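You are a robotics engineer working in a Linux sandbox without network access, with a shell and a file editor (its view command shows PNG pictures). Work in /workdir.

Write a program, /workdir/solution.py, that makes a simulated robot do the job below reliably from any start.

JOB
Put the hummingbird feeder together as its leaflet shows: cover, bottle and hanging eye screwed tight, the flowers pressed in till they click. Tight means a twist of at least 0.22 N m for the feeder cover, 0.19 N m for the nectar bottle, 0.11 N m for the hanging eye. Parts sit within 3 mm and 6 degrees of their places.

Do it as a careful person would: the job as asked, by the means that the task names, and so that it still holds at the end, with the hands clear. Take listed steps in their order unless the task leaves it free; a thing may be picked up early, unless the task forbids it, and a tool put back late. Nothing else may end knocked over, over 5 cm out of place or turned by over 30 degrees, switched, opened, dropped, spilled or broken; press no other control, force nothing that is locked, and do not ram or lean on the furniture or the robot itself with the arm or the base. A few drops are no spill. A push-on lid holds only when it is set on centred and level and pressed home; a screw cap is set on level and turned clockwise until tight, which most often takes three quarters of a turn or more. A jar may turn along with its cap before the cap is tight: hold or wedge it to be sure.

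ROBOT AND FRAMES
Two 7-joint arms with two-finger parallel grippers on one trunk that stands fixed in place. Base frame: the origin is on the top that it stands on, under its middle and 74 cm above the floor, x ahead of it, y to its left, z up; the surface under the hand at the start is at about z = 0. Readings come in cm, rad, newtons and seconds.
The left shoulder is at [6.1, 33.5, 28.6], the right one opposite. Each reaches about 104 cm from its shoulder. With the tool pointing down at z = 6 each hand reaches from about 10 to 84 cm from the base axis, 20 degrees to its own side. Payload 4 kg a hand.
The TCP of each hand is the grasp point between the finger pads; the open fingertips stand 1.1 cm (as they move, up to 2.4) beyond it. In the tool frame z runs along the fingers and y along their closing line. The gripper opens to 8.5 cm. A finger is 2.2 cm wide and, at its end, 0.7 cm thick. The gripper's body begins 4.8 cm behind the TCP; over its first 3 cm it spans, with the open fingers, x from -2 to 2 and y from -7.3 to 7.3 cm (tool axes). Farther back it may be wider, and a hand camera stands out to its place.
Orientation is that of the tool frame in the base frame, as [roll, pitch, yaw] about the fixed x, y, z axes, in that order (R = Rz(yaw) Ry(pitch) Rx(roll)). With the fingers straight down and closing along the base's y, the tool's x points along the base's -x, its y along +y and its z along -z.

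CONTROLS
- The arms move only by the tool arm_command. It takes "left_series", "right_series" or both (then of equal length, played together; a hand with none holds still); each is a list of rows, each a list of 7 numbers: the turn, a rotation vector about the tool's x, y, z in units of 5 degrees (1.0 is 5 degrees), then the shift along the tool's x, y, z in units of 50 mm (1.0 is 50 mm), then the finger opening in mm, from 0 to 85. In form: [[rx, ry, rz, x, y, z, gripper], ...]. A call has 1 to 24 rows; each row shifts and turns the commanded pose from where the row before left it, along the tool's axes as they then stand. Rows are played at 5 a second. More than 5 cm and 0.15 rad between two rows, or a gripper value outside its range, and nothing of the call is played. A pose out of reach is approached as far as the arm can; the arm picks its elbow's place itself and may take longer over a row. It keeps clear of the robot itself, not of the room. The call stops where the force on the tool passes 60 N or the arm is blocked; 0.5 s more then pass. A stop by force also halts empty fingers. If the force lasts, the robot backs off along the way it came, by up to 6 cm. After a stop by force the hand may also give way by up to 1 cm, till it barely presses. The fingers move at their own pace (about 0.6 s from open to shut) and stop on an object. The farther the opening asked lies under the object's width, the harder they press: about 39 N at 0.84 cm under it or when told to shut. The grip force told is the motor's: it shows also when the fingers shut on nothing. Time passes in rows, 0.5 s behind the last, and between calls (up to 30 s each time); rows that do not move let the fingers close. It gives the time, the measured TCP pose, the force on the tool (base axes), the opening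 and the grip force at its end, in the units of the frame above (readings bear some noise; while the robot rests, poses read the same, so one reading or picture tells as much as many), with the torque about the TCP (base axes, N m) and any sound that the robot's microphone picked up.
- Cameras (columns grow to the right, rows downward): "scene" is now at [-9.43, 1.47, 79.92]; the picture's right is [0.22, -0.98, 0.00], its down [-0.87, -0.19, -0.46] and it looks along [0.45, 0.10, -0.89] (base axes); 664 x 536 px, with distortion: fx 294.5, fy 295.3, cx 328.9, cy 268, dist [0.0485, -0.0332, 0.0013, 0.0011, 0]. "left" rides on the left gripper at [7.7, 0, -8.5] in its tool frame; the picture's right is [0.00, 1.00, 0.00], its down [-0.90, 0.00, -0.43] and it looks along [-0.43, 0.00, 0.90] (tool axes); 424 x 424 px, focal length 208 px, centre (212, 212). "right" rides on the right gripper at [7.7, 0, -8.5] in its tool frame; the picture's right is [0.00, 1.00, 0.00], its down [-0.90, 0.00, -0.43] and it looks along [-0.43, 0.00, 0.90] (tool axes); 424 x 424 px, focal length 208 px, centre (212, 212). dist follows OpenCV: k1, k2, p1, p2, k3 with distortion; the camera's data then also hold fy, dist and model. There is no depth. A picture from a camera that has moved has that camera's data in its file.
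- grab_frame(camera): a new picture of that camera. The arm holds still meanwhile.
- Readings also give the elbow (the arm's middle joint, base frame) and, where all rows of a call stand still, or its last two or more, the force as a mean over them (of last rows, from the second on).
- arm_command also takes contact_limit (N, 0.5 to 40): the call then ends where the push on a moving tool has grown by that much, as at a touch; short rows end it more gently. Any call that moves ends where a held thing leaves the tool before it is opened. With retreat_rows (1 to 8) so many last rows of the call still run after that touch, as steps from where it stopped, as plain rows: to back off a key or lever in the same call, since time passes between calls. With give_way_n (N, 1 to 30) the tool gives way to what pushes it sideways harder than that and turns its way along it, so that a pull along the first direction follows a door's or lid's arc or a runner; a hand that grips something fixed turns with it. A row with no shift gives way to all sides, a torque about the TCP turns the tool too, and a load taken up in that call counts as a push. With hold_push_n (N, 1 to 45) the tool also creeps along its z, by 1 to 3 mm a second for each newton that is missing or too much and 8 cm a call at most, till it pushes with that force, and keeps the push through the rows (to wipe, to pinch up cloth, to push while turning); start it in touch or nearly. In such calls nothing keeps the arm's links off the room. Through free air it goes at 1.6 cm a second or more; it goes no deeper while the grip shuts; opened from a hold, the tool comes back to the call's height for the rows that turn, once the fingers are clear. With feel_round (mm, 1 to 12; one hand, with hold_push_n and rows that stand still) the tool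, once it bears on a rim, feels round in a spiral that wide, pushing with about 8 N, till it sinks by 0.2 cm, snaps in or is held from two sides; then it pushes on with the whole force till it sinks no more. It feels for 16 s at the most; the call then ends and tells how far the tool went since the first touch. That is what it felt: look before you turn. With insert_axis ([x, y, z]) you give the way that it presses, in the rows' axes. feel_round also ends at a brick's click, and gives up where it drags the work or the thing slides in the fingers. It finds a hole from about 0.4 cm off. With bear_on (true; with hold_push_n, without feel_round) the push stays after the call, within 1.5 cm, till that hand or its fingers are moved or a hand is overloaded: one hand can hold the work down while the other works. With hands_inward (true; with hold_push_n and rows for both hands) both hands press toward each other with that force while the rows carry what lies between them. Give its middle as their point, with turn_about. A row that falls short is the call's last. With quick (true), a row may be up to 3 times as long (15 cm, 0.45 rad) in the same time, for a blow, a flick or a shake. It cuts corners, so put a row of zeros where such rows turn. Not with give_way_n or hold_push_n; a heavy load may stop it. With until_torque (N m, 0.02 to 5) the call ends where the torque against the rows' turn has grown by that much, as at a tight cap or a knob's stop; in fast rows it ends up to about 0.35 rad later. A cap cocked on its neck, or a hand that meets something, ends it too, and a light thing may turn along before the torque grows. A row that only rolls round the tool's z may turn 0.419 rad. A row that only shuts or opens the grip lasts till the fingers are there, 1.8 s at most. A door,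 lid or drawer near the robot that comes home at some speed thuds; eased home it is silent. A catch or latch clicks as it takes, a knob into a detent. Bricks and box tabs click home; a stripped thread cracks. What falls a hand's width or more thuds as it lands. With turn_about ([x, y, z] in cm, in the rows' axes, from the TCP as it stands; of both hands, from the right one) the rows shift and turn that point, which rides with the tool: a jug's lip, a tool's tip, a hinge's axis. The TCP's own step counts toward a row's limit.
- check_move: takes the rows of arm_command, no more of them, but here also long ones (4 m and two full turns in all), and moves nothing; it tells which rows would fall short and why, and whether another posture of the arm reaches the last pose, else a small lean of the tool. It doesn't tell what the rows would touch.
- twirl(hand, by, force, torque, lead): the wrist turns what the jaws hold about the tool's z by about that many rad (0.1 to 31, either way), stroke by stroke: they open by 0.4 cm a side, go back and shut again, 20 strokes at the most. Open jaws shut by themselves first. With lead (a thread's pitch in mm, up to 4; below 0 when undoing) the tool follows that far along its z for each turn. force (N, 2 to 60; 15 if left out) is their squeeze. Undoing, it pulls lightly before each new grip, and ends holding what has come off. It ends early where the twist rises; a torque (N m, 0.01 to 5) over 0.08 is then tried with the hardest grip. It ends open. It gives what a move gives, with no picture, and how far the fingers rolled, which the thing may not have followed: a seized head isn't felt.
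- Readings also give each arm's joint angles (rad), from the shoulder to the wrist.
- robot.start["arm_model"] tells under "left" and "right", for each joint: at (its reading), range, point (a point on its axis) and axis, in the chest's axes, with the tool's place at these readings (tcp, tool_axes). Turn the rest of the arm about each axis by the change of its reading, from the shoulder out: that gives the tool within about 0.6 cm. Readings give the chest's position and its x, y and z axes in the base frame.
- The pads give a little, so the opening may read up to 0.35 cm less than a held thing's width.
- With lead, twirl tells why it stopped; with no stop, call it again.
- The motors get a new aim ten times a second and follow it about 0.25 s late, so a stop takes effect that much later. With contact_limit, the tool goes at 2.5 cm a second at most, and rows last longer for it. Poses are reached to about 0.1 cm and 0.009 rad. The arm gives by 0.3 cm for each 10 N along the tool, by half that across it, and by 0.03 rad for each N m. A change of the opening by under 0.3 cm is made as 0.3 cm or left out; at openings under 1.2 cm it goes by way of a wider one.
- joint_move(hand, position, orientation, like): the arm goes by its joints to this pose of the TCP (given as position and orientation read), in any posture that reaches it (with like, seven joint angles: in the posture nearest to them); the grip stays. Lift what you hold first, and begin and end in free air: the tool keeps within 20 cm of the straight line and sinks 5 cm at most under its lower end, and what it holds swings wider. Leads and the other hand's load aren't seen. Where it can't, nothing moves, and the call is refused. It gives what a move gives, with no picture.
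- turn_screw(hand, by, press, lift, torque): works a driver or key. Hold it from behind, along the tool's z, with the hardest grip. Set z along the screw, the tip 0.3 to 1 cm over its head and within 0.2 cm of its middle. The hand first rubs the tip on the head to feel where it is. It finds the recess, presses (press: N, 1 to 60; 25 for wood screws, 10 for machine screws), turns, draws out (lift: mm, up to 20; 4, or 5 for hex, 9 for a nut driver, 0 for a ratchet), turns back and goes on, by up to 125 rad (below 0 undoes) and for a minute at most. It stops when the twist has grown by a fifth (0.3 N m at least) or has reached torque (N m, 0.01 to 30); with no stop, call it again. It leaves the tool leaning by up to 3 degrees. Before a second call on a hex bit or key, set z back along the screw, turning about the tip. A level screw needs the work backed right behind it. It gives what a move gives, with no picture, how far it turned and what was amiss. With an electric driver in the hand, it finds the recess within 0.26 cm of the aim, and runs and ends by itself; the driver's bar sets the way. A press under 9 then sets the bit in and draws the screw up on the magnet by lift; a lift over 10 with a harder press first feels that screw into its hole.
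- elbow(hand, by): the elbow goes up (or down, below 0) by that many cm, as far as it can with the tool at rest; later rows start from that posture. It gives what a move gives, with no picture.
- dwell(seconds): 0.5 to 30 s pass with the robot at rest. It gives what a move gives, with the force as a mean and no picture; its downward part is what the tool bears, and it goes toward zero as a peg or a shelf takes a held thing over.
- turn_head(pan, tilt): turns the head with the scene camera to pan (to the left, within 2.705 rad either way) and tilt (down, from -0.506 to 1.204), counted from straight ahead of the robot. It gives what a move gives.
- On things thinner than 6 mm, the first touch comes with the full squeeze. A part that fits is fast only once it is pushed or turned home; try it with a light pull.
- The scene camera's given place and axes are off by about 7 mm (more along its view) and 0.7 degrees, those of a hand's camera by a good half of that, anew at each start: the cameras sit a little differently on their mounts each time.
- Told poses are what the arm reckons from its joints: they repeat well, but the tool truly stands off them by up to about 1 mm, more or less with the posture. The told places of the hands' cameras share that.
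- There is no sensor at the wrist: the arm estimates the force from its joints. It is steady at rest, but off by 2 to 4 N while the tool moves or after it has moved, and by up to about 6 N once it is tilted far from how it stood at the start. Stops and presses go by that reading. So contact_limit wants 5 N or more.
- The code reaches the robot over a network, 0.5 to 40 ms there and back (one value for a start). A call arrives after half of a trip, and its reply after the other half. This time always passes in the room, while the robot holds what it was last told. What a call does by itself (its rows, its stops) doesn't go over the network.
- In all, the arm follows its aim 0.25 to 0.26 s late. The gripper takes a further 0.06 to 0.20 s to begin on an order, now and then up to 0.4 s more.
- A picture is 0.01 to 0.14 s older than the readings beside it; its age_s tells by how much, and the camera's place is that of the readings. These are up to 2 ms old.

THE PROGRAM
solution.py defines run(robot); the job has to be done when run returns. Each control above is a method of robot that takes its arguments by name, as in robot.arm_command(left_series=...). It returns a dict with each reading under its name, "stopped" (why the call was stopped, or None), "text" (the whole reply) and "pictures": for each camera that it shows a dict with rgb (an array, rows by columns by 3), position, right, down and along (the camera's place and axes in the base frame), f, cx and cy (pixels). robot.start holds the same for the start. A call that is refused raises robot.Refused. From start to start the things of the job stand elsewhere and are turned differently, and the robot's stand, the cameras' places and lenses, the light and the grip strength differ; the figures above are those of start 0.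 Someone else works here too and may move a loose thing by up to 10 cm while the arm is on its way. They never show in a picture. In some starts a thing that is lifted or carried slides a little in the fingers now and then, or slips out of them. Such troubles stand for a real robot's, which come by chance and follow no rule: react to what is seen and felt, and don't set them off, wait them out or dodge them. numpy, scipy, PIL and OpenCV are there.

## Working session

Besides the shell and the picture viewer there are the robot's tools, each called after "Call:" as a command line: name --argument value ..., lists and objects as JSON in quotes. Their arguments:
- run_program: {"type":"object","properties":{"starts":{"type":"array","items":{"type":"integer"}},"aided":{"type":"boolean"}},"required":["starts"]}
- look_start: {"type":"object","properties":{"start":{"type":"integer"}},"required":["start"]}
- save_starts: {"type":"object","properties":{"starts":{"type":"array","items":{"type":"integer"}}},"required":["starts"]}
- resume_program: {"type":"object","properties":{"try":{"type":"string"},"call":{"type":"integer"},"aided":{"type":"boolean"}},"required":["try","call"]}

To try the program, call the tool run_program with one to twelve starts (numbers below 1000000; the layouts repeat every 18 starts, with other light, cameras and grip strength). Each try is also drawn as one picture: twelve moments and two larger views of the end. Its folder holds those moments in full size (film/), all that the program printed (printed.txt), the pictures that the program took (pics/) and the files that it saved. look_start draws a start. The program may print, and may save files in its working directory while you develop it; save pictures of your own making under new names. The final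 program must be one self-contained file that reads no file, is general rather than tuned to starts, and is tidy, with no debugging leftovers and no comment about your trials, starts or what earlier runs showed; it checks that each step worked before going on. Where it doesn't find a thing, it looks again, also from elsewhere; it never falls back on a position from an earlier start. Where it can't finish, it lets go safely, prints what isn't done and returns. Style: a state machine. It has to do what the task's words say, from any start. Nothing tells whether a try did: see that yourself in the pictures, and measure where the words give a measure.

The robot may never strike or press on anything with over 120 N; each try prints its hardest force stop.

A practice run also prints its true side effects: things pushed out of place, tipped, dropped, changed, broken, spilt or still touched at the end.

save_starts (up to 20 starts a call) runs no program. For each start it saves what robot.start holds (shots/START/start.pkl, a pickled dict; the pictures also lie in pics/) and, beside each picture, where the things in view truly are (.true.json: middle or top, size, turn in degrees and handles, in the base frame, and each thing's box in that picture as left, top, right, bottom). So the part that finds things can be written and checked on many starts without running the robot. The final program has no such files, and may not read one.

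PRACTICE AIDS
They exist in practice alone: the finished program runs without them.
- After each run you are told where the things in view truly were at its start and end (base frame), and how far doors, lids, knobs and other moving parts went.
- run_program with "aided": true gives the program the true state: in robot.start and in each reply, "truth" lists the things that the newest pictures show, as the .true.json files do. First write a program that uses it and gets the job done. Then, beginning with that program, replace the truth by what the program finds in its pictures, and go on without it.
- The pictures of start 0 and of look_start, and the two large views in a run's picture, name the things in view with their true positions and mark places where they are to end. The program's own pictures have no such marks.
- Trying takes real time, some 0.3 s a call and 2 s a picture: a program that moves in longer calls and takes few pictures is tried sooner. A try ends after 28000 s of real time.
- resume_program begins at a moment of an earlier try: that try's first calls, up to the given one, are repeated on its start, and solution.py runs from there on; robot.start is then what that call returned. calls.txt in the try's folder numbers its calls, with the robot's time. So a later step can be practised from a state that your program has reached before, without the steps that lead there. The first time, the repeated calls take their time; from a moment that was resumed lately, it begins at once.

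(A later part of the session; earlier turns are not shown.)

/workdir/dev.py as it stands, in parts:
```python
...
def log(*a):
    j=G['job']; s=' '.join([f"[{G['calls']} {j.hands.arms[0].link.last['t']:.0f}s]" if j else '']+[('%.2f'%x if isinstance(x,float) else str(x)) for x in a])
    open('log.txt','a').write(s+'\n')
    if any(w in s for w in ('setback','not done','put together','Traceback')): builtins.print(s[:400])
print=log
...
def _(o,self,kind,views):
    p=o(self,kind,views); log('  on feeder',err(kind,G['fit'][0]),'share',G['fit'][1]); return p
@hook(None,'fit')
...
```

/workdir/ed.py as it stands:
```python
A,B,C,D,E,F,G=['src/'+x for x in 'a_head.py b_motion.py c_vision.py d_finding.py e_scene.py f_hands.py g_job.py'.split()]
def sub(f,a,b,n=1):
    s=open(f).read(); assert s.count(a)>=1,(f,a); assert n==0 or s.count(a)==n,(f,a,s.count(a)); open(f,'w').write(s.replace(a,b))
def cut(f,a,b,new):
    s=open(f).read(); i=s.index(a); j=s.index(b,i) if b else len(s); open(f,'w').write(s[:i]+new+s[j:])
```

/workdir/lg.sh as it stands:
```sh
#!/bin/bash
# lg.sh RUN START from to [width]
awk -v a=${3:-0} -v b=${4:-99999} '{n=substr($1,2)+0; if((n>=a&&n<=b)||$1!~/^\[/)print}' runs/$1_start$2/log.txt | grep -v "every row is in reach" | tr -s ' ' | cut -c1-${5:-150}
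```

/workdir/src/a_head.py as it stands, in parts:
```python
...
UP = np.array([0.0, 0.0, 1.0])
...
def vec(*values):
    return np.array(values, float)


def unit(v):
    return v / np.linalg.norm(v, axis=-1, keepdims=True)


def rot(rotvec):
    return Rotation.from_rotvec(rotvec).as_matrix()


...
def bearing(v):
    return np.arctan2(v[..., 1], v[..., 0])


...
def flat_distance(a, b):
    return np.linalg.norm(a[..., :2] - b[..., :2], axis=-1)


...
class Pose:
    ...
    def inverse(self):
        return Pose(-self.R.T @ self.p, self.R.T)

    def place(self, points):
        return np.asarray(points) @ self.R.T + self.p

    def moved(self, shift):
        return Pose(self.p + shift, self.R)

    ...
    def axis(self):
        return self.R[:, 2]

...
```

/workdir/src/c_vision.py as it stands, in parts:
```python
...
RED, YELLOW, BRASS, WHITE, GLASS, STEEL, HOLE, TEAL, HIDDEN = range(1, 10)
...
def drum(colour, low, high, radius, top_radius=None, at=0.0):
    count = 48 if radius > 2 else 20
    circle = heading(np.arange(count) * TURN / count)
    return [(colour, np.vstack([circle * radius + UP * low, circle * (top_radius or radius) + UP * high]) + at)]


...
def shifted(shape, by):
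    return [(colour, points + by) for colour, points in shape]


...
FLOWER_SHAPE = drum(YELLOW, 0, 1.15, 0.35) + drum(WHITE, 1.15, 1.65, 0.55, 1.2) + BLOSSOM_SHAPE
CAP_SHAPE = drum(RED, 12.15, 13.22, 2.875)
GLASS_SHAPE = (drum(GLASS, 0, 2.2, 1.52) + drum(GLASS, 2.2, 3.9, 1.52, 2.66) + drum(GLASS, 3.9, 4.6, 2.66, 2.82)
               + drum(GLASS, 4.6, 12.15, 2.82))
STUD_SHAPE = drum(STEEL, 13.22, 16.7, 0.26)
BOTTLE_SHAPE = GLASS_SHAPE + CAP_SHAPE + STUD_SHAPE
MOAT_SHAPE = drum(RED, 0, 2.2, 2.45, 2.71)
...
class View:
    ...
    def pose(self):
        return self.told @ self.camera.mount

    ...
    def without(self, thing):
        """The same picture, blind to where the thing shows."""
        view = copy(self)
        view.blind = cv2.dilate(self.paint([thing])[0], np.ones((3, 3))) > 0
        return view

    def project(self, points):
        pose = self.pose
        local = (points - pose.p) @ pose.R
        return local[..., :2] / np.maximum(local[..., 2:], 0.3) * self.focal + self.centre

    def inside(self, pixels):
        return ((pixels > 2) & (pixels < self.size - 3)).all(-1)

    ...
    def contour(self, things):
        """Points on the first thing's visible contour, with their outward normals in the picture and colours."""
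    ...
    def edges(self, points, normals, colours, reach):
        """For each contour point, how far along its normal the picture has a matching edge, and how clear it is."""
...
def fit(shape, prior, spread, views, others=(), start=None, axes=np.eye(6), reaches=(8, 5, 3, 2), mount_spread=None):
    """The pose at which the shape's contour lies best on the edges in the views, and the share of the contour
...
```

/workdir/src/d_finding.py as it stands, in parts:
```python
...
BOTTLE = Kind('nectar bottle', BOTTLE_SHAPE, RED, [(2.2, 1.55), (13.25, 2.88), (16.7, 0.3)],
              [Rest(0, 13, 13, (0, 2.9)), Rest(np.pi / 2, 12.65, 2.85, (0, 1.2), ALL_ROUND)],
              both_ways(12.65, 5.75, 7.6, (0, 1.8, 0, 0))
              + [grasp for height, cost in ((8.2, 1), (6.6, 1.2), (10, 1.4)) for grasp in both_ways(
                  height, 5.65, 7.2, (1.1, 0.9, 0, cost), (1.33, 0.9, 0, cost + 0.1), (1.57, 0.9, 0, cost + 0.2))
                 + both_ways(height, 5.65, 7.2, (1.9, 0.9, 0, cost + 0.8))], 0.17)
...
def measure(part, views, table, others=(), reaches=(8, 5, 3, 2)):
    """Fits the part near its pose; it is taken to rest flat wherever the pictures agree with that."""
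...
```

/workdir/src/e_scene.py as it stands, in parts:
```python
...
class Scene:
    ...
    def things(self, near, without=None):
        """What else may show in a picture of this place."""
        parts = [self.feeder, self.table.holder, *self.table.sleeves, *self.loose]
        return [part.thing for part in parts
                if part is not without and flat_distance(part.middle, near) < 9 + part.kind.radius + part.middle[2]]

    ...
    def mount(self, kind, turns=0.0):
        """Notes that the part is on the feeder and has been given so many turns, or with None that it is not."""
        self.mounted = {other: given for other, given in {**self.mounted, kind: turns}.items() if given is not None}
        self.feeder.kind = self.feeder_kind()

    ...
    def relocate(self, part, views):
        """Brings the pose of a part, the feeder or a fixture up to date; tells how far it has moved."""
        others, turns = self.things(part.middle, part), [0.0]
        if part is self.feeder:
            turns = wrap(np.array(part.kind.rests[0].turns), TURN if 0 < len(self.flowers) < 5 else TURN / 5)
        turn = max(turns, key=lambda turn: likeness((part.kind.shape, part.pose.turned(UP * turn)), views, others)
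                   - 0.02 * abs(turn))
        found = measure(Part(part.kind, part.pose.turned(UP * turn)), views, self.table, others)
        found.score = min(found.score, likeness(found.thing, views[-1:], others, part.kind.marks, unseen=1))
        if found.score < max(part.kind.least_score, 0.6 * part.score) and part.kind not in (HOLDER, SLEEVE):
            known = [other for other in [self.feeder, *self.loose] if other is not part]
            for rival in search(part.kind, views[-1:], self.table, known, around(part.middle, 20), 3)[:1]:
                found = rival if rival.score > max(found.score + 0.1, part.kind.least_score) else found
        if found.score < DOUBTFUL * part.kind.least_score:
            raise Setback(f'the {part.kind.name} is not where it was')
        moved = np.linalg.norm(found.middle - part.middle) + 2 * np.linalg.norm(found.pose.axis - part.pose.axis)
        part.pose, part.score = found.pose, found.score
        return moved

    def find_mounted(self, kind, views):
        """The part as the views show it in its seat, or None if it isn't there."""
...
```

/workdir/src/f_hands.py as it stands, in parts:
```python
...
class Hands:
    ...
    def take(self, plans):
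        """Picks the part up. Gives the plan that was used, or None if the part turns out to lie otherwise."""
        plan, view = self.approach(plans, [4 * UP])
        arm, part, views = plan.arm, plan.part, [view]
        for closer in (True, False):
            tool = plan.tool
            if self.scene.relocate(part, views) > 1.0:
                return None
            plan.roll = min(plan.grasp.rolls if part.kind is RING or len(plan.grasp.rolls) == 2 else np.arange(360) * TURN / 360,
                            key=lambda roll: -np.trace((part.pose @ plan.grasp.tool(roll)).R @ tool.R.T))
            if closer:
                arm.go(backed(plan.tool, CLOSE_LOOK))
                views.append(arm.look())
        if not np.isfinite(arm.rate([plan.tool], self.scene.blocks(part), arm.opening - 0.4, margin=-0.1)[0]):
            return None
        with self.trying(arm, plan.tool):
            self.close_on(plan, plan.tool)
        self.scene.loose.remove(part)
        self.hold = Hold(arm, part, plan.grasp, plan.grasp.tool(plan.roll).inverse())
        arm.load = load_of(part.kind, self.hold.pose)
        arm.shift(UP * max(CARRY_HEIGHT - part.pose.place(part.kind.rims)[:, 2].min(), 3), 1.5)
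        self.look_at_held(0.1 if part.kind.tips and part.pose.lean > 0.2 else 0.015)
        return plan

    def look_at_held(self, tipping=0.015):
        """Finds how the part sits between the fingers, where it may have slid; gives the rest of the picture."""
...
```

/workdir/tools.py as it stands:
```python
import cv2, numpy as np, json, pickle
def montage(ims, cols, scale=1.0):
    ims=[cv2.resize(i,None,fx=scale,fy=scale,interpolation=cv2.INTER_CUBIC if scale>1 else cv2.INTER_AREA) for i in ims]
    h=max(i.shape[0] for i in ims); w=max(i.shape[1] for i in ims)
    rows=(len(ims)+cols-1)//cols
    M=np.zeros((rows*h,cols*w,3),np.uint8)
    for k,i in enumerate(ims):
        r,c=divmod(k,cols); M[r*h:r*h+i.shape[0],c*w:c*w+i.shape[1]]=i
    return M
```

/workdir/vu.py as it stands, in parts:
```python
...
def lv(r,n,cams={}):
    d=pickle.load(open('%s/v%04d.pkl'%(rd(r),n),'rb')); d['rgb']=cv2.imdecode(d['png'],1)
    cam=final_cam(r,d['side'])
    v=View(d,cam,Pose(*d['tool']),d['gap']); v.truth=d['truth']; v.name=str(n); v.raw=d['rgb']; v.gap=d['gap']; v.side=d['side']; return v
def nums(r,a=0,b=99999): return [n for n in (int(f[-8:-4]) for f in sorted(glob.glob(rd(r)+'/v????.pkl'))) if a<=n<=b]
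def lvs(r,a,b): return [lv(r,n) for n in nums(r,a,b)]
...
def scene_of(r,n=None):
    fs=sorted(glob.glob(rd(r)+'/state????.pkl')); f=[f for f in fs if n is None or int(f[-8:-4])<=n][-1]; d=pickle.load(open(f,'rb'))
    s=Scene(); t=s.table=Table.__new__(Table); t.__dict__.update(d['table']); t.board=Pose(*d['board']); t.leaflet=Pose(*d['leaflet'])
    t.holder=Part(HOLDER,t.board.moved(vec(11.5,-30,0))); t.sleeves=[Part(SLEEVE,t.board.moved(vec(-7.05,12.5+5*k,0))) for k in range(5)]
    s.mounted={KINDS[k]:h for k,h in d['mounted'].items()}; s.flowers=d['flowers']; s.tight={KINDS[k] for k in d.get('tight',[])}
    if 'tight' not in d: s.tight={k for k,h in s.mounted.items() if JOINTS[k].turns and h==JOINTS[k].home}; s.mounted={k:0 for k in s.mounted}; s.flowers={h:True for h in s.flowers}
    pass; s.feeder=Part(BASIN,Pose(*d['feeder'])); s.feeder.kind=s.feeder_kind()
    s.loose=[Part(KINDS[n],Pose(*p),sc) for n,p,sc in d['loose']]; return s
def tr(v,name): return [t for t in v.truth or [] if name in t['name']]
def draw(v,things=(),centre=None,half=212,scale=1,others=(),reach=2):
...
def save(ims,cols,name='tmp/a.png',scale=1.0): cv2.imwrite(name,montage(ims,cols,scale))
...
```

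```bash
cd /workdir; ./lg.sh 028 2 315 333; ./lg.sh 028 11 800 850 | grep -v noway; cat > u21.py <<'E'
from vu import *
ims=[]
for r,ns in (('028_start2',(317,326,331,333)),('028_start1',(339,344))):
    for n in ns: ims.append(draw(lv(r,n)))
save(ims,3,scale=1.3)
E
python3 u21.py
```

```text
[315 468s] plan right nectar bottle tilt -1.33 h 8.20 cost 2.02 tool z [-0.22 0.2 -0.95] to feeder
[315 468s] seen bottle [50.67 -1.39 3.44] lean 90 ERR [ 0.17 0.11 -0.26] t90 moved 0.38 score 0.36
[317 469s] seen bottle [50.67 -1.4 3.47] lean 90 ERR [ 0.17 0.1 -0.23] t90 moved 0.07 score 0.35
[324 477s] gap 5.67
[326 478s] held bottle [50.78 -1.39 7.9 ] lean 94 ERR [ 0.18 0.01 -0.2 ] t90 ch [ 0.05 0.16 -0.56] 3.9d TRUE [-0. 0.03 0.89]
[331 494s] held bottle [31.57 10.83 21.53] lean 0 ERR [-0.03 0.23 0.13] t4 ch [-0.03 -0.07 -0.07] 0.3d TRUE [-0.08 0.06 0.8 ]
[331 494s] seen feeder [31.49 24.16 2.62] lean 0 ERR [-0.01 0.36 0.02] t0 moved 0.38 score 0.64
[333 496s] held bottle [31.58 24.22 16.53] lean 0 ERR [-0.02 0.22 0.23] t4 ch [-0.01 0.01 0. ] 0.1d TRUE [-0.01 0.07 0.85]
[333 496s] seen feeder [31.48 24.19 2.62] lean 0 ERR [-0.02 0.39 0.02] t0 moved 0.03 score 0.59
[806 1288s] plan left flower tilt -0.80 h 1.98 cost 4.19 tool z [-0. -0.32 -0.95] to feeder
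[806 1288s] seen flower [36.91 30.11 1.77] lean 61 ERR [-0.09 0.21 0.07] t61 moved 0.25 score 0.62
[808 1289s] seen flower [36.91 30.11 1.77] lean 61 ERR [-0.09 0.21 0.07] t61 moved 0.02 score 0.56
[810 1292s] gap 2.42
[812 1293s] held flower [36.94 30.08 6.18] lean 61 ERR [-0.06 0.28 0.08] t61 ch [ 0. -0.02 -0. ] 0.0d TRUE [1.47 0.08 2.79]
[815 1297s] held flower [23.59 6.18 11.21] lean 0 ERR [-0.01 -0.02 0.21] t1 ch [ 0.07 0.04 -0.02] 0.1d TRUE [1.45 0.02 2.77]
[815 1297s] seen feeder [26.34 8.49 2.66] lean 0 ERR [-0.06 -0.01 0.06] t0 moved 0.16 score 0.64
[817 1298s] held flower [29.15 11.75 7.47] lean 0 ERR [-0.05 -0.05 0.17] t1 ch [ 0.04 0.03 -0.01] 0.1d TRUE [1.42 0.03 2.77]
[817 1298s] seen feeder [26.4 8.55 2.65] lean 1 ERR [0. 0.05 0.05] t0 moved 0.11 score 0.59
[824 1306s] ! heard: snap
[824 1306s] pressed [0.21] at [-0.02 -0.07 0.21] tool z [ 0.3 0.65 -0.7 ]
[826 1308s] step: set the bottle in
[834 1333s] plan right nectar bottle tilt -1.57 h 6.60 cost 3.24 tool z [-0.07 -0.25 -0.97] to feeder
[834 1333s] seen bottle [ 46.36 -18.88 3.5 ] lean 90 ERR [ 0.06 -0.08 -0.2 ] t91 moved 0.78 score 0.54
[836 1334s] seen bottle [ 46.35 -18.86 3.57] lean 91 ERR [ 0.05 -0.06 -0.13] t91 moved 0.09 score 0.51
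[844 1342s] gap 5.67
[846 1343s] held bottle [ 46.36 -18.93 7.91] lean 95 ERR [ 0.06 -0.13 -0.19] t90 ch [-0.03 0.11 -0.55] 4.6d TRUE [-1.66 0.05 0.99]
[846 1343s] setback: no way to put the nectar bottle down
[846 1343s] step: recover
```

View /workdir/tmp/a.png

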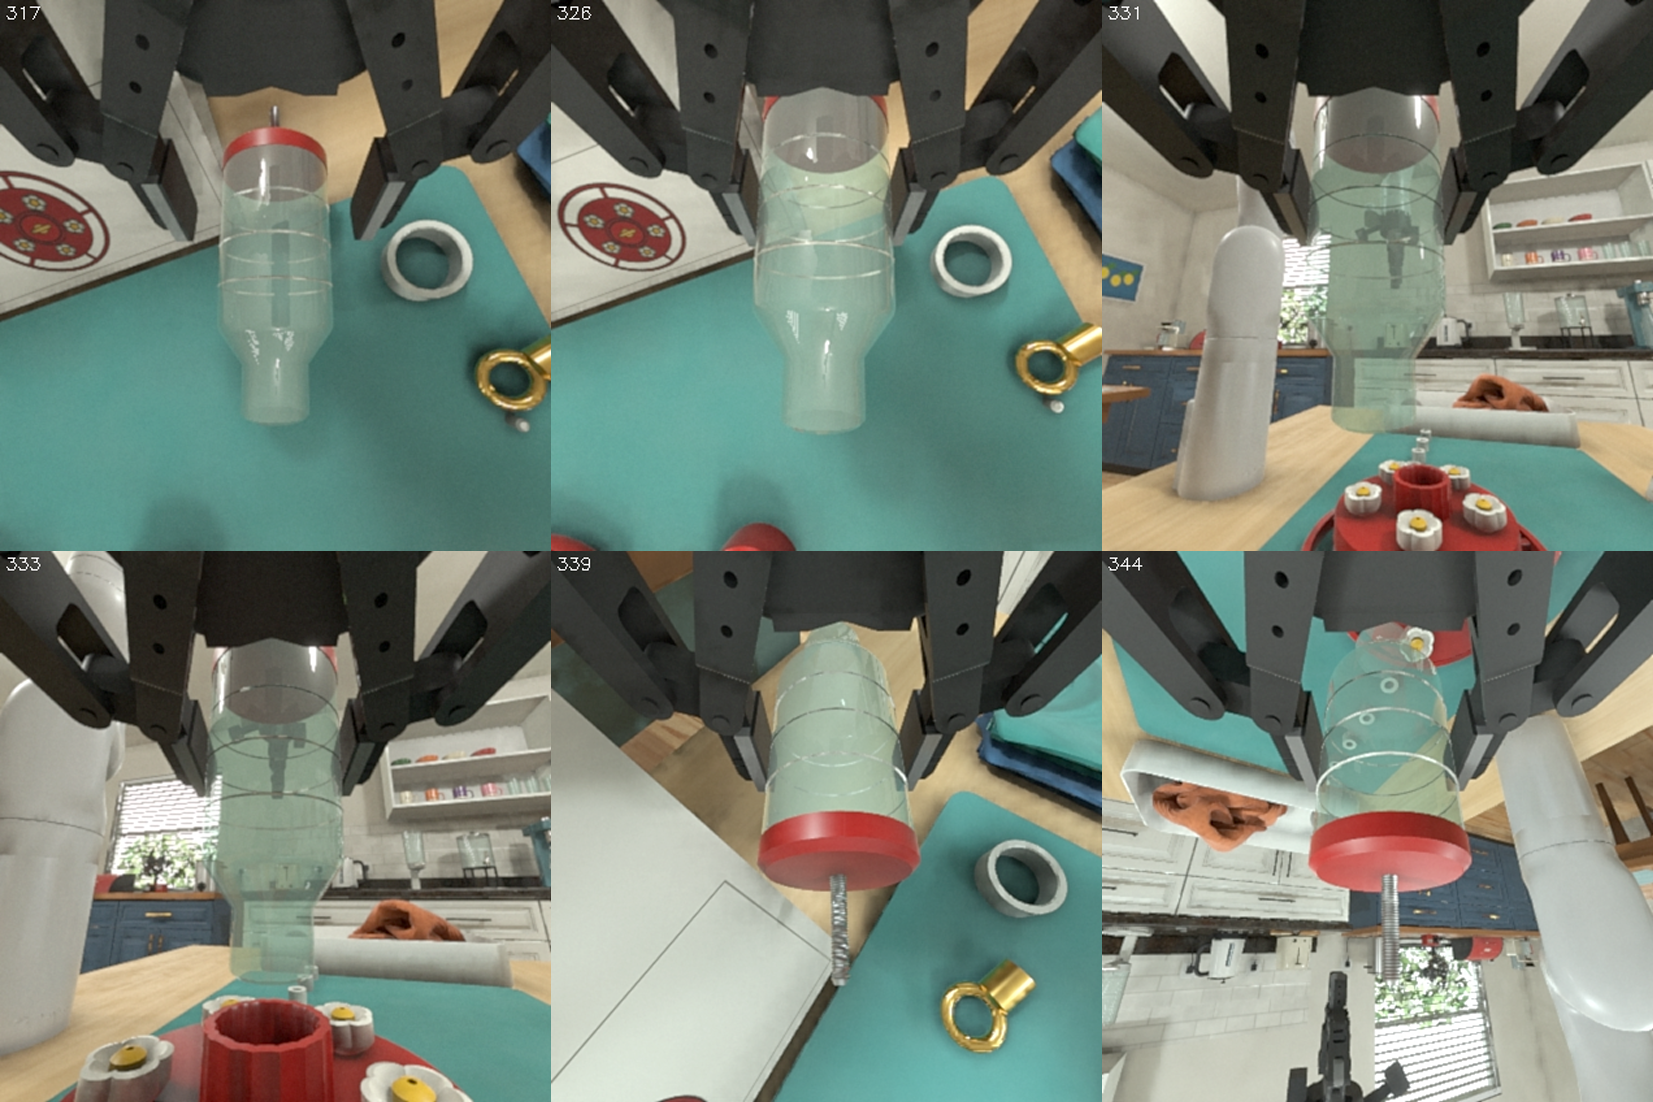

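```bash
cd /workdir; cat > u22.py <<'E'
from vu import *
import re
cases=[]
for r in sorted(glob.glob('runs/02[78]_start*')):
    L=[l for l in open(r+'/log.txt') if 'seen bottle' in l and 't90' in l or 'seen bottle' in l and 't91' in l]
    for l in L: cases.append((r[5:],int(l[1:].split()[0])))
for r,n in cases:
    v=lv(r,n); s=scene_of(r,n); b=[p for p in s.loose if p.kind is BOTTLE]
    t=tr(v,'bottle')
    if not b or not t: continue
    b=b[0]; c=vec(*t[0]['centre'])
    p=measure(b,[v],s.table,s.things(b.middle,b))
    if flat_distance(p.middle,c)>1: continue
    R=rot(UP*bearing(np.cross(UP,p.pose.axis)))@rot([np.pi/2,0,0])
    sh=shifted(BOTTLE_SHAPE,-UP*8.35)
    q,share=fit(sh,Pose(c,R),[.06,.06,.02,.003,.003,.1],[v],s.things(b.middle,b))
    P,N,Cc=v.contour([(sh,q)]); o,cl=v.edges(P,N,Cc,3); loc=q.inverse().place(P); z=loc[:,2]+8.35; d=np.linalg.norm(P-v.pose.p,axis=1)/v.focal
    side=np.abs(N@unit(v.project(q.p+q.axis)-v.project(q.p)))<.4
    def m(k): k=k&(cl>.5); return '%5.2f(%d)'%(np.median((o*d)[k]),k.sum()) if k.any() else '   -   '
    G_=Cc==GLASS;R_=Cc==RED
    print(r,n,'neckside' if q.axis@(v.pose.p-q.p)<0 else 'capside ','err',p.middle-c,'%.0f'%np.degrees(p.pose.lean),'sh %.2f'%share,'end',m(G_&(z<.1)&~side),'neck',m(G_&(z<2.2)&side),'cone',m(G_&(z>2.3)&(z<3.9)),'body',m(G_&(z>4.6)&side),'capside',m(R_&side),'caplow',m(R_&~side&(z<12.3)),'caphigh',m(R_&~side&(z>13)))
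E
python3 u22.py
```

```text
028_start1 333 capside  err [-0.16 -0.09  0.03] 90 sh 0.76 end -0.05(24) neck  0.02(28) cone  0.02(25) body -0.01(128) capside -0.01(20) caplow  0.00(55) caphigh  0.01(52)
028_start1 335 capside  err [-0.17 -0.11  0.05] 90 sh 0.59 end -0.04(12) neck  0.07(19) cone  0.12(9) body -0.08(102) capside -0.01(23) caplow -0.01(68) caphigh -0.01(32)
028_start1 384 capside  err [-0.13 -0.15  0.06] 90 sh 0.81 end -0.01(22) neck  0.08(6) cone    -    body  0.04(108) capside -0.01(33) caplow -0.03(66) caphigh -0.07(52)
028_start1 386 capside  err [-0.08 -0.19  0.11] 91 sh 0.74 end  0.20(10) neck    -    cone  0.15(20) body  0.05(68) capside -0.01(52) caplow -0.02(82) caphigh -0.07(73)
028_start11 834 neckside err [ 0.06 -0.08 -0.2 ] 90 sh 0.67 end -0.09(31) neck  0.05(46) cone  0.01(38) body  0.01(82) capside -0.04(11) caplow    -    caphigh -0.07(47)
028_start11 836 neckside err [ 0.07 -0.01  0.05] 94 sh 0.55 end -0.01(39) neck  0.11(57) cone  0.03(41) body  0.01(90) capside -0.05(16) caplow    -    caphigh -0.09(24)
028_start11 916 capside  err [-0.05  0.05 -0.03] 90 sh 0.77 end -0.08(14) neck  0.12(7) cone  0.11(26) body  0.08(90) capside -0.03(36) caplow -0.03(61) caphigh -0.05(51)
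028_start11 918 capside  err [-0.19  0.04 -0.03] 90 sh 0.70 end  0.06(12) neck    -    cone  0.09(31) body  0.05(47) capside -0.04(51) caplow -0.04(76) caphigh -0.10(62)
028_start2 315 neckside err [ 0.17  0.11 -0.26] 90 sh 0.60 end -0.20(27) neck  0.01(39) cone -0.03(34) body  0.02(91) capside -0.05(11) caplow    -    caphigh -0.07(44)
028_start2 317 neckside err [ 0.24  0.09 -0.17] 92 sh 0.56 end -0.15(18) neck  0.05(50) cone  0.03(44) body  0.04(106) capside -0.05(15) caplow    -    caphigh -0.08(9)
028_start2 562 capside  err [ 0.11  0.   -0.04] 90 sh 0.74 end -0.03(20) neck  0.02(10) cone  0.06(42) body  0.06(95) capside  0.02(36) caplow -0.01(62) caphigh -0.03(50)
028_start2 564 capside  err [ 0.13 -0.16  0.02] 91 sh 0.81 end  0.11(13) neck    -    cone    -    body  0.05(72) capside  0.01(47) caplow -0.01(83) caphigh -0.03(75)
028_start3 287 neckside err [-0.09 -0.08 -0.08] 90 sh 0.70 end -0.16(29) neck  0.01(47) cone  0.02(36) body  0.01(124) capside  0.00(16) caplow    -    caphigh  0.01(18)
028_start3 289 neckside err [-0.1  -0.07 -0.09] 90 sh 0.62 end -0.05(34) neck  0.01(51) cone  0.03(40) body  0.03(130) capside  0.03(17) caplow    -    caphigh -0.13(13)
```

```bash
cd /workdir; cat > u21.py <<'E'
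from vu import *
ims=[]
for r,n,z in (('028_start1',339,13),('028_start1',335,13),('028_start2',317,13),('028_start2',326,1),('028_start3',289,1),('028_start11',836,1)):
    v=lv(r,n); s=scene_of(r,n); b=[p for p in s.loose if p.kind is BOTTLE][0]; c=vec(*tr(v,'bottle')[0]['centre'])
    R=rot(UP*bearing(np.cross(UP,b.pose.axis)))@rot([np.pi/2,0,0]); sh=shifted(BOTTLE_SHAPE,-UP*8.35)
    q,share=fit(sh,Pose(c,R),[.06,.06,.02,.003,.003,.1],[v])
    ims.append(draw(v,[(sh,q)],q.place(UP*(z-8.35)),68 if z>5 else 45,4 if z>5 else 6.04))
save(ims,3)
E
python3 u21.py
```

```text
(no output)
```

View /workdir/tmp/a.png

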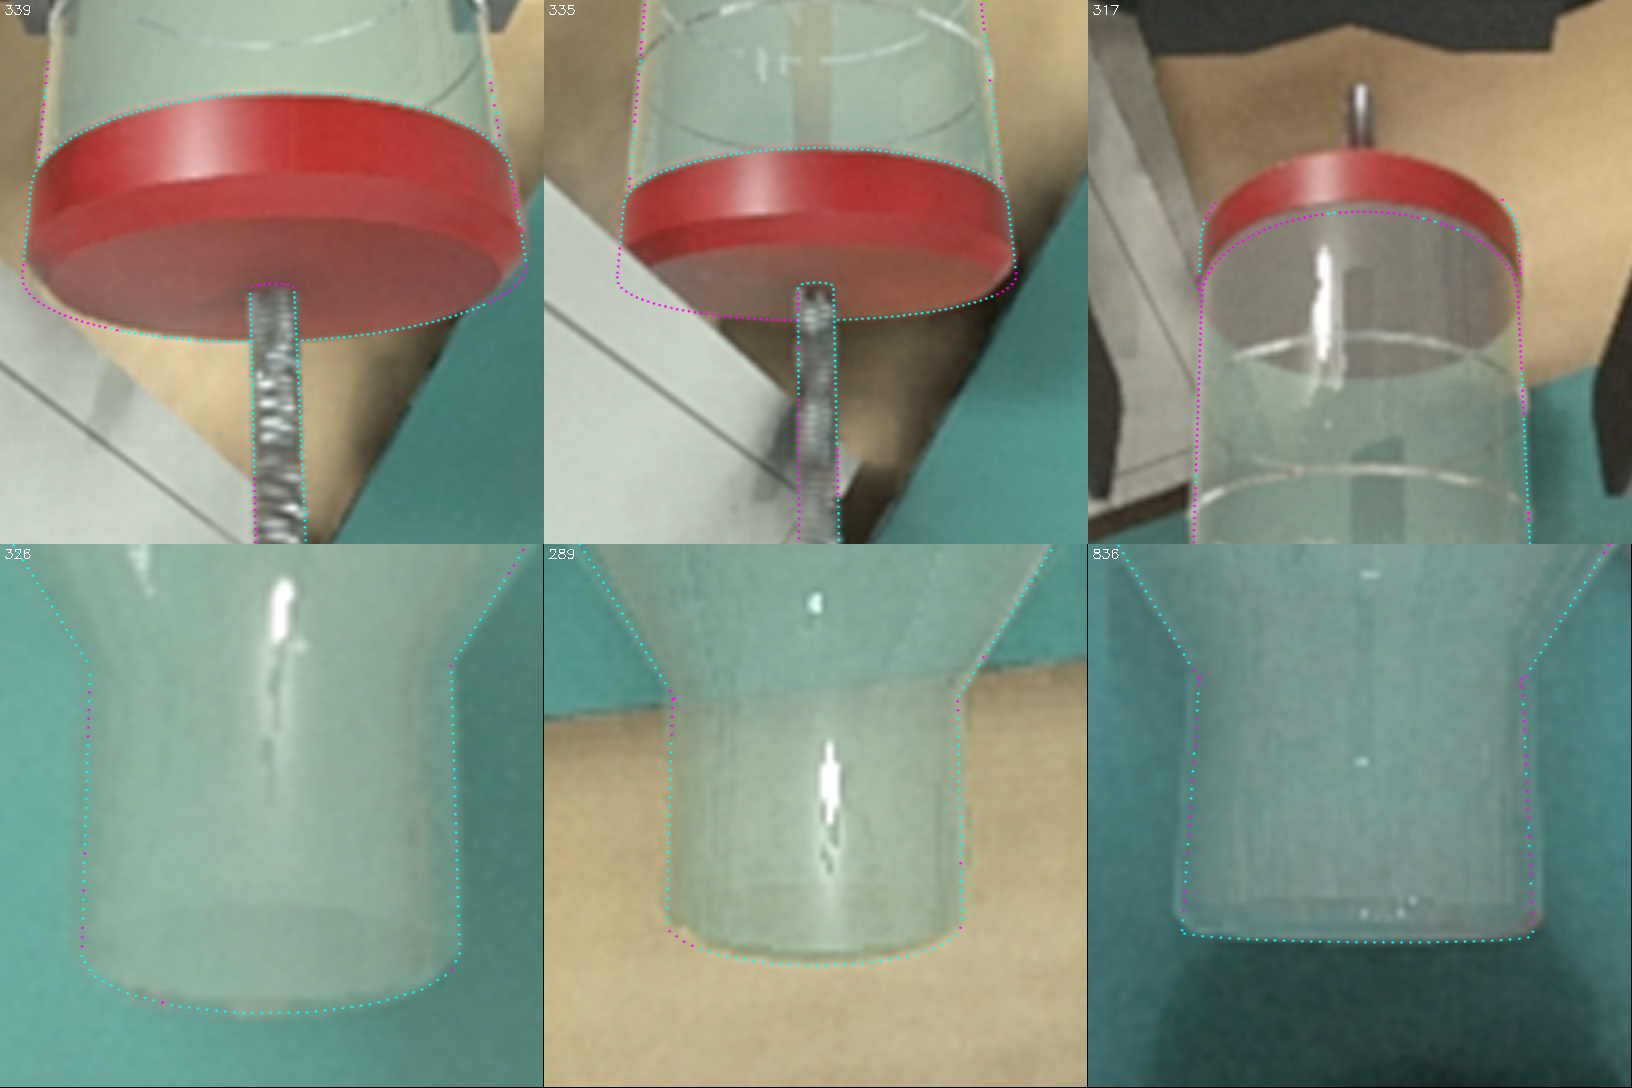

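```bash
cd /workdir; cat > e.py <<'E'
from ed import *
sub(C,"CAP_SHAPE = drum(RED, 12.15, 13.22, 2.875)","CAP_SHAPE = drum(RED, 12.15, 13.02, 2.86) + drum(RED, 13.02, 13.3, 2.86, 2.6)")
cut(C,"GLASS_SHAPE = ","BOTTLE_SHAPE =","""GLASS_SHAPE = (drum(GLASS, 0.05, 0.2, 1.45, 1.57) + drum(GLASS, 0.2, 2.2, 1.57) + drum(GLASS, 2.2, 3.9, 1.57, 2.69)
               + drum(GLASS, 3.9, 4.6, 2.69, 2.84) + drum(GLASS, 4.6, 12.15, 2.84))
STUD_SHAPE = drum(STEEL, 13.3, 16.7, 0.26)
""")
sub(F,"self.look_at_held(0.1 if part.kind.tips and part.pose.lean > 0.2 else 0.015)","self.look_at_held(0.25 / max(part.kind.length, 2 * part.kind.radius) if part.pose.lean > 0.2 else 0.015)")
E
python3 e.py; python3 u22.py; cat > u23.py <<'E'
from vu import *
for r in sorted(glob.glob('runs/02[78]_start*')):
    r=r[5:]
    L=[l for l in open('runs/'+r+'/log.txt') if ('on feeder bottle' in l or 'seen bottle' in l) and ' t0 ' in l]
    for l in L:
        n=int(l[1:].split()[0]); vs=[lv(r,k) for k in nums(r,0,n)[-2:]]; s=scene_of(r,n); t=tr(vs[-1],'bottle')
        if not t: continue
        c=vec(*t[0]['centre'])
        if 'on feeder' in l:
            s.mount(BOTTLE,s.mounted.get(BOTTLE,0) if c[2]>13.4 else 2.3); s.relocate(s.feeder,vs); p=s.find_mounted(BOTTLE,vs)
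        else: b=[p for p in s.loose if p.kind is BOTTLE][0]; p=measure(b,vs[-1:],s.table,s.things(b.middle,b))
        print(r,n,'feeder' if 'on feeder' in l else 'loose',p and (p.middle-c,round(p.score,2)),l[l.index('ERR'):].strip())
E
python3 u23.py
```

```text
028_start1 333 capside  err [-0.13 -0.13  0.06] 90 sh 0.82 end  0.00(18) neck -0.02(33) cone -0.03(27) body -0.04(128) capside  0.02(19) caplow -0.04(54) caphigh -0.03(62)
028_start1 335 capside  err [-0.15 -0.11  0.05] 90 sh 0.62 end    -    neck  0.02(27) cone  0.01(29) body -0.07(101) capside  0.00(23) caplow -0.01(67) caphigh -0.00(39)
028_start1 384 capside  err [-0.13 -0.15  0.05] 90 sh 0.89 end    -    neck  0.03(9) cone  0.08(10) body  0.02(98) capside  0.01(43) caplow -0.01(65) caphigh -0.02(84)
028_start1 386 capside  err [-0.13 -0.12  0.13] 91 sh 0.78 end    -    neck    -    cone  0.14(4) body  0.03(77) capside  0.03(83) caplow  0.01(81) caphigh  0.01(151)
028_start11 834 neckside err [0.02 0.03 0.09] 92 sh 0.76 end  0.03(30) neck  0.05(42) cone -0.00(37) body -0.01(83) capside -0.02(16) caplow    -    caphigh  0.01(94)
028_start11 836 neckside err [-0.01  0.04  0.13] 92 sh 0.69 end  0.03(39) neck  0.06(51) cone -0.01(37) body -0.01(86) capside -0.01(28) caplow    -    caphigh  0.01(58)
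028_start11 916 capside  err [-0.04  0.04 -0.05] 90 sh 0.87 end    -    neck  0.07(10) cone  0.08(37) body  0.06(89) capside -0.01(50) caplow -0.01(61) caphigh -0.02(78)
028_start11 918 capside  err [-0.11  0.02 -0.02] 90 sh 0.77 end    -    neck    -    cone  0.08(42) body  0.04(47) capside -0.00(76) caplow -0.01(77) caphigh -0.01(145)
028_start2 315 neckside err [ 0.17  0.11 -0.09] 91 sh 0.74 end -0.02(25) neck  0.02(38) cone -0.02(33) body  0.02(89) capside -0.02(14) caplow    -    caphigh -0.01(72)
028_start2 317 neckside err [0.18 0.09 0.01] 91 sh 0.75 end -0.01(32) neck  0.04(48) cone  0.03(42) body  0.03(106) capside -0.02(22) caplow    -    caphigh  0.01(26)
028_start2 562 capside  err [ 0.1   0.01 -0.04] 90 sh 0.78 end    -    neck -0.00(13) cone  0.15(3) body  0.04(101) capside  0.04(50) caplow  0.01(62) caphigh  0.02(77)
028_start2 564 capside  err [ 0.1  -0.06  0.05] 90 sh 0.81 end    -    neck    -    cone  0.10(1) body  0.04(70) capside  0.04(72) caplow  0.03(82) caphigh  0.03(149)
028_start3 287 neckside err [-0.05 -0.07 -0.02] 90 sh 0.77 end -0.02(30) neck -0.03(49) cone -0.01(34) body -0.00(123) capside  0.04(16) caplow    -    caphigh  0.04(35)
028_start3 289 neckside err [-0.06 -0.09 -0.03] 90 sh 0.81 end -0.00(33) neck -0.04(48) cone -0.03(40) body  0.01(134) capside  0.07(25) caplow    -    caphigh  0.01(38)
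027_start15 282 feeder None ERR [-15.84  32.82   4.57] t0 share 0.01
027_start15 377 loose (array([-0.04,  0.02, -0.04]), np.float64(0.66)) ERR [-0.02  0.   -0.05] t0 moved 0.07 score 0.73
027_start15 379 loose (array([-0.  ,  0.1 , -0.04]), np.float64(0.6)) ERR [-0.    0.02 -0.07] t0 moved 0.03 score 0.59
027_start15 413 feeder (array([-0.07,  0.16, -0.06]), 0.92) ERR [-0.06  0.16 -0.25] t0 share 0.90
027_start15 453 feeder (array([0.04, 0.09, 0.28]), 0.95) ERR [0.03 0.08 0.22] t0 share 0.80
027_start17 331 feeder (array([-0.  , -0.01,  0.02]), 0.88) ERR [-0.   -0.02 -0.16] t0 share 0.86
027_start17 367 feeder (array([ 0.04, -0.08, -0.04]), 0.85) ERR [ 0.03 -0.06 -0.11] t0 share 0.88
027_start4 335 loose (array([-0.02, -0.07, -0.05]), np.float64(0.74)) ERR [ 0.01 -0.08 -0.06] t0 moved 0.10 score 0.83
027_start4 337 loose (array([-0.  , -0.08, -0.05]), np.float64(0.71)) ERR [ 0.01 -0.08 -0.09] t0 moved 0.04 score 0.73
027_start4 374 feeder (array([-0.04, -0.01, -0.09]), 0.92) ERR [-0.05 -0.01 -0.28] t0 share 0.93
027_start4 412 feeder (array([-0.04, -0.01, -0.03]), 0.95) ERR [-0.03 -0.02 -0.1 ] t0 share 0.94
027_start8 345 feeder None ERR [-16.05  32.65   4.5 ] t0 share 0.01
027_start8 411 loose (array([-0.11, -0.01, -0.05]), np.float64(0.69)) ERR [-0.11  0.01 -0.06] t0 moved 0.07 score 0.72
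027_start8 413 loose (array([-0.1 ,  0.05, -0.06]), np.float64(0.68)) ERR [-0.11  0.   -0.08] t0 moved 0.04 score 0.64
027_start8 441 feeder (array([-0.14,  0.03, -0.04]), 0.81) ERR [-0.14  0.03 -0.22] t0 share 0.83
027_start8 485 feeder (array([-0.06,  0.01,  0.05]), 0.94) ERR [-0.07  0.04 -0.01] t0 share 0.87
028_start1 416 feeder (array([-0.11, -0.11, -0.13]), 0.85) ERR [-0.11 -0.11 -0.3 ] t0 share 0.85
028_start1 453 feeder (array([-0.06, -0.09, -0.02]), 0.95) ERR [-0.07 -0.09 -0.07] t0 share 0.93
028_start10 349 feeder (array([ 0.02,  0.06, -0.05]), 0.83) ERR [ 0.03  0.06 -0.19] t0 share 0.84
028_start10 397 feeder (array([0.07, 0.03, 0.07]), 0.93) ERR [0.07 0.03 0.02] t0 share 0.90
028_start11 942 feeder (array([ 0.02,  0.15, -0.09]), 0.91) ERR [ 0.02  0.15 -0.27] t0 share 0.93
028_start11 979 feeder (array([-0.01,  0.16, -0.03]), 0.95) ERR [-0.01  0.17 -0.09] t0 share 0.88
028_start2 587 feeder (array([ 0.11, -0.01, -0.04]), 0.83) ERR [ 0.11 -0.01 -0.2 ] t0 share 0.83
028_start2 628 feeder (array([0.04, 0.02, 0.07]), 0.83) ERR [0.04 0.01 0.01] t0 share 0.79
028_start3 309 feeder (array([-0.1 , -0.04, -0.03]), 0.92) ERR [-0.11 -0.04 -0.22] t0 share 0.92
028_start3 347 feeder (array([-0.03, -0.09, -0.06]), 0.94) ERR [-0.04 -0.09 -0.12] t0 share 0.95
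028_start7 366 feeder (array([-0.15,  0.06, -0.04]), 0.9) ERR [-0.16  0.06 -0.22] t0 share 0.89
028_start7 405 feeder (array([-0.15, -0.01, -0.03]), 0.92) ERR [-0.15 -0.01 -0.09] t0 share 0.91
```

```bash
cd /workdir; cat > u24.py <<'E'
from vu import *
import re
# feeder relocations with a held part: replay
for r in sorted(glob.glob('runs/028_start*')):
    r=r[5:]; L=open('runs/'+r+'/log.txt').read().split('\n'); prev=None
    for i,l in enumerate(L):
        if 'held bottle' in l and ('seen feeder' in L[i+1] or 'not where' in L[i+1]):
            n=int(l[1:].split()[0]); v=lv(r,n); s=scene_of(r,n); c=vec(*tr(v,'bottle')[0]['centre'])
            if c[2]<10: continue
            th=(BOTTLE_SHAPE,Pose(c-UP*8.35,np.eye(3))); w=v.without(th)
            vs=[prev[1],w] if prev and prev[0]==n-2 else [w]; prev=n,w
            P,N,Cc=w.contour([s.feeder.thing])
            try: m=s.relocate(s.feeder,vs)
            except Setback as e: m=str(e)
            t=tr(v,'basin')
            print(r,n,'pts',np.bincount(Cc,minlength=5)[1:5],'moved',m,s.feeder.pose.place(UP*1.7)-t[0]['centre'] if t else '','%.2f'%s.feeder.score,'| was',L[i+1][L[i+1].find('ERR'):][:50])
E
python3 u24.py
```

```text
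028_start1 344 pts [0 0 0 0] moved the feeder is not where it was [ 0.02 -0.16  0.05] 0.00 | was s
028_start1 400 pts [68 28  0 27] moved 0.15555128415046873 [-0.05 -0.02 -0.01] 0.66 | was ERR [-0.05 -0.03 -0.01] t0 moved 0.14 score 0.66
028_start1 402 pts [ 0  0  0 12] moved 0.1609238624933091 [-0.04 -0.01 -0.  ] 0.69 | was ERR [-0.04 -0.   -0.  ] t0 moved 0.04 score 0.69
028_start10 324 pts [72 45  0 44] moved 0.1504188992840225 [-0.   -0.01 -0.  ] 0.74 | was ERR [-0.01 -0.01 -0.  ] t0 moved 0.15 score 0.71
028_start10 326 pts [ 0  3  0 10] moved 0.12062701861741024 [-0.02  0.02 -0.01] 0.77 | was ERR [-0.01  0.04 -0.01] t0 moved 0.05 score 0.74
028_start11 926 pts [43 26  0 24] moved 0.2770467077733758 [ 0.31 -0.02  0.  ] 0.47 | was ERR [ 0.28  0.11 -0.  ] t0 moved 0.26 score 0.50
028_start11 928 pts [0 0 0 2] moved 0.24728810393702466 [ 0.27 -0.04  0.  ] 0.24 | was ERR [0.26 0.06 0.  ] t0 moved 0.05 score 0.57
028_start2 331 pts [236 163   0 200] moved 0.37317111049011953 [-0.01  0.35  0.02] 0.63 | was ERR [-0.01  0.36  0.02] t0 moved 0.38 score 0.64
028_start2 333 pts [180 214   0 226] moved 0.1471119833432568 [0.02 0.1  0.15] 0.58 | was ERR [-0.02  0.39  0.02] t0 moved 0.03 score 0.59
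028_start2 575 pts [55 15  0 29] moved 0.1859902562633825 [ 0.17  0.16 -0.  ] 0.68 | was ERR [ 0.15  0.16 -0.  ] t0 moved 0.17 score 0.68
028_start2 577 pts [0 2 0 3] moved 0.12327114915116638 [ 0.11  0.13 -0.  ] 0.67 | was ERR [ 0.11  0.12 -0.  ] t0 moved 0.06 score 0.68
028_start3 298 pts [443 130   0 177] moved 0.1761961440405476 [0.11 0.06 0.01] 0.66 | was ERR [0.1  0.04 0.01] t0 moved 0.16 score 0.66
028_start3 300 pts [191 177   0 239] moved 0.12018957321109276 [ 0.05  0.03 -0.  ] 0.58 | was ERR [ 0.08  0.03 -0.01] t0 moved 0.04 score 0.61
028_start7 336 pts [411 159   0 219] moved 0.29385589504222703 [-0.23  0.23  0.04] 0.69 | was ERR [-0.23  0.24  0.03] t0 moved 0.30 score 0.69
028_start7 338 pts [182 165   0 240] moved 0.23432577700514343 [-0.18  0.17  0.06] 0.61 | was ERR [-0.23  0.24  0.03] t0 moved 0.01 score 0.64
```

```bash
cd /workdir; cat > e.py <<'E'
from ed import *
sub(E,'''        """Brings the pose of a part, the feeder or a fixture up to date; tells how far it has moved."""
        others, turns = self.things(part.middle, part), [0.0]
''','''        """Brings the pose of a part, the feeder or a fixture up to date; tells how far it is seen to have moved."""
        others, turns = self.things(part.middle, part), [0.0]
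        views = [view for view in views if len(view.contour([part.thing, *others])[0]) > 15]
        if not views:
            return 0.0
''')
E
python3 e.py; cat u10.py; ./lg.sh 028 10 415 450 | grep -v noway; ./lg.sh 028 11 1000 1042 | grep -v noway
```

```text
from vu import *
s=scene_of('027_start2',286); h=hands_of(s,2)
for p in s.loose: print(p.kind.name,p.middle,np.degrees(p.pose.lean),p.score)
fl=[p for p in s.loose if p.kind is FLOWER][0]
seats=[s.seat(FLOWER,k) for k in range(5) if k not in s.flowers]
for nm,se in (('feeder',seats),('stands',s.stands(fl)),('beds',s.beds(fl))):
    pl=h.plans(fl,se); print(nm,len(se),[(p.arm.side,p.grasp.tilt,round(p.cost,2)) for p in pl[:5]])
vs=lvs('027_start2',288,346)
c=vec(13.3,18.3,2.3)
ims=[]
for v in vs:
    px=v.project(c)
    if v.inside(px): ims.append(draw(v,[],c,40,3)); print(v.name,px,v.blind[int(px[1]),int(px[0])],np.linalg.norm(v.pose.p-c))
save(ims,5)
[418 654s] lowered [0.02] at [ 0.02 -0.04 0.02] tool z [-0. -0. -1.]
[424 659s] seen feeder [31.18 23.96 2.61] lean 0 ERR [-0.02 0.06 0.01] t0 moved 0.05 score 0.74
[424 659s] on feeder moat [31.22 23.98 19.13] lean 0 ERR [0.02 0.08 0.03] t0 share 0.99
[424 659s] step: set the hanging eye on
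[424 659s] setback: no arm gets to the part
[424 659s] step: recover
[426 662s] step: look the table over
[1001 1642s] lowered [-0.02] at [ 0.05 -0.06 -0.02] tool z [-0. -0. -1.]
[1008 1653s] seen feeder [26.7 8.59 2.57] lean 0 ERR [-0. 0.09 -0.03] t0 moved 0.04 score 0.67
[1008 1653s] on feeder moat [26.73 8.59 18.98] lean 1 ERR [ 0.03 0.09 -0.12] t0 share 0.89
[1008 1653s] step: set the hanging eye on
[1008 1653s] setback: no arm gets to the part
[1008 1653s] step: recover
[1010 1656s] step: look the table over
[1037 1729s] seen feeder [26.72 8.56 2.64] lean 0 ERR [0.02 0.06 0.04] t0 moved 0.07 score 0.72
[1037 1729s] on feeder moat [26.81 8.55 19.07] lean 1 ERR [ 0.11 0.05 -0.03] t0 share 0.85
[1037 1729s] on feeder eye [26.78 8.57 23.18] lean 0 ERR [-22.02 34.87 22.28] t88 share 0.02
[1037 1729s] read ['perch ring', 'feeder cover', 'nectar bottle', 'ant moat'] {0: True, 4: True, 2: True, 3: True, 1: True}
[1037 1729s] stock eye [ 48.42 -26.28 1.45] lean 98 ERR [-0.38 0.02 0.55] t88 0.61
[1037 1729s] step: set the hanging eye on
[1040 1736s] plan right hanging eye tilt -1.57 h 0.80 cost 2.58 tool z [-0.18 0.12 -0.98] to feeder
[1040 1736s] seen eye [ 48.62 -26.36 0.81] lean 96 ERR [-0.18 -0.06 -0.09] t88 moved 0.87 score 0.72
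[1042 1737s] seen eye [ 48.72 -26.3 0.82] lean 89 ERR [-0.08 0. -0.08] t88 moved 0.40 score 0.64
[1042 1737s] setback: no arm gets to the part
[1042 1737s] step: recover
```

```bash
cd /workdir; cat > u21.py <<'E'
from vu import *
ims=[]
for r,n0,n1,c in (('028_start10',426,451,vec(45.7,-6,1.6)),('028_start11',1040,1042,vec(48.8,-26.3,.9))):
    s=scene_of(r,n1); print([(p.kind.name,p.middle,p.pose.axis) for p in s.loose], s.table.leaflet.p)
    vs=[v for v in lvs(r,n0,n1) if v.inside(v.project(c))]; vs.sort(key=lambda v:np.linalg.norm(v.pose.p-c))
    for v in vs[:2]: ims.append(draw(v,[],c,80,3))
save(ims,4)
E
python3 u21.py
```

```text
[('hanging eye', array([45.73, -5.87,  1.61]), array([-0.98,  0.03, -0.19]))] [53.49 20.87 -0.  ]
[('hanging eye', array([ 48.42, -26.28,   1.45]), array([ 0.06, -0.99, -0.14]))] [48.12  6.09 -0.  ]
```

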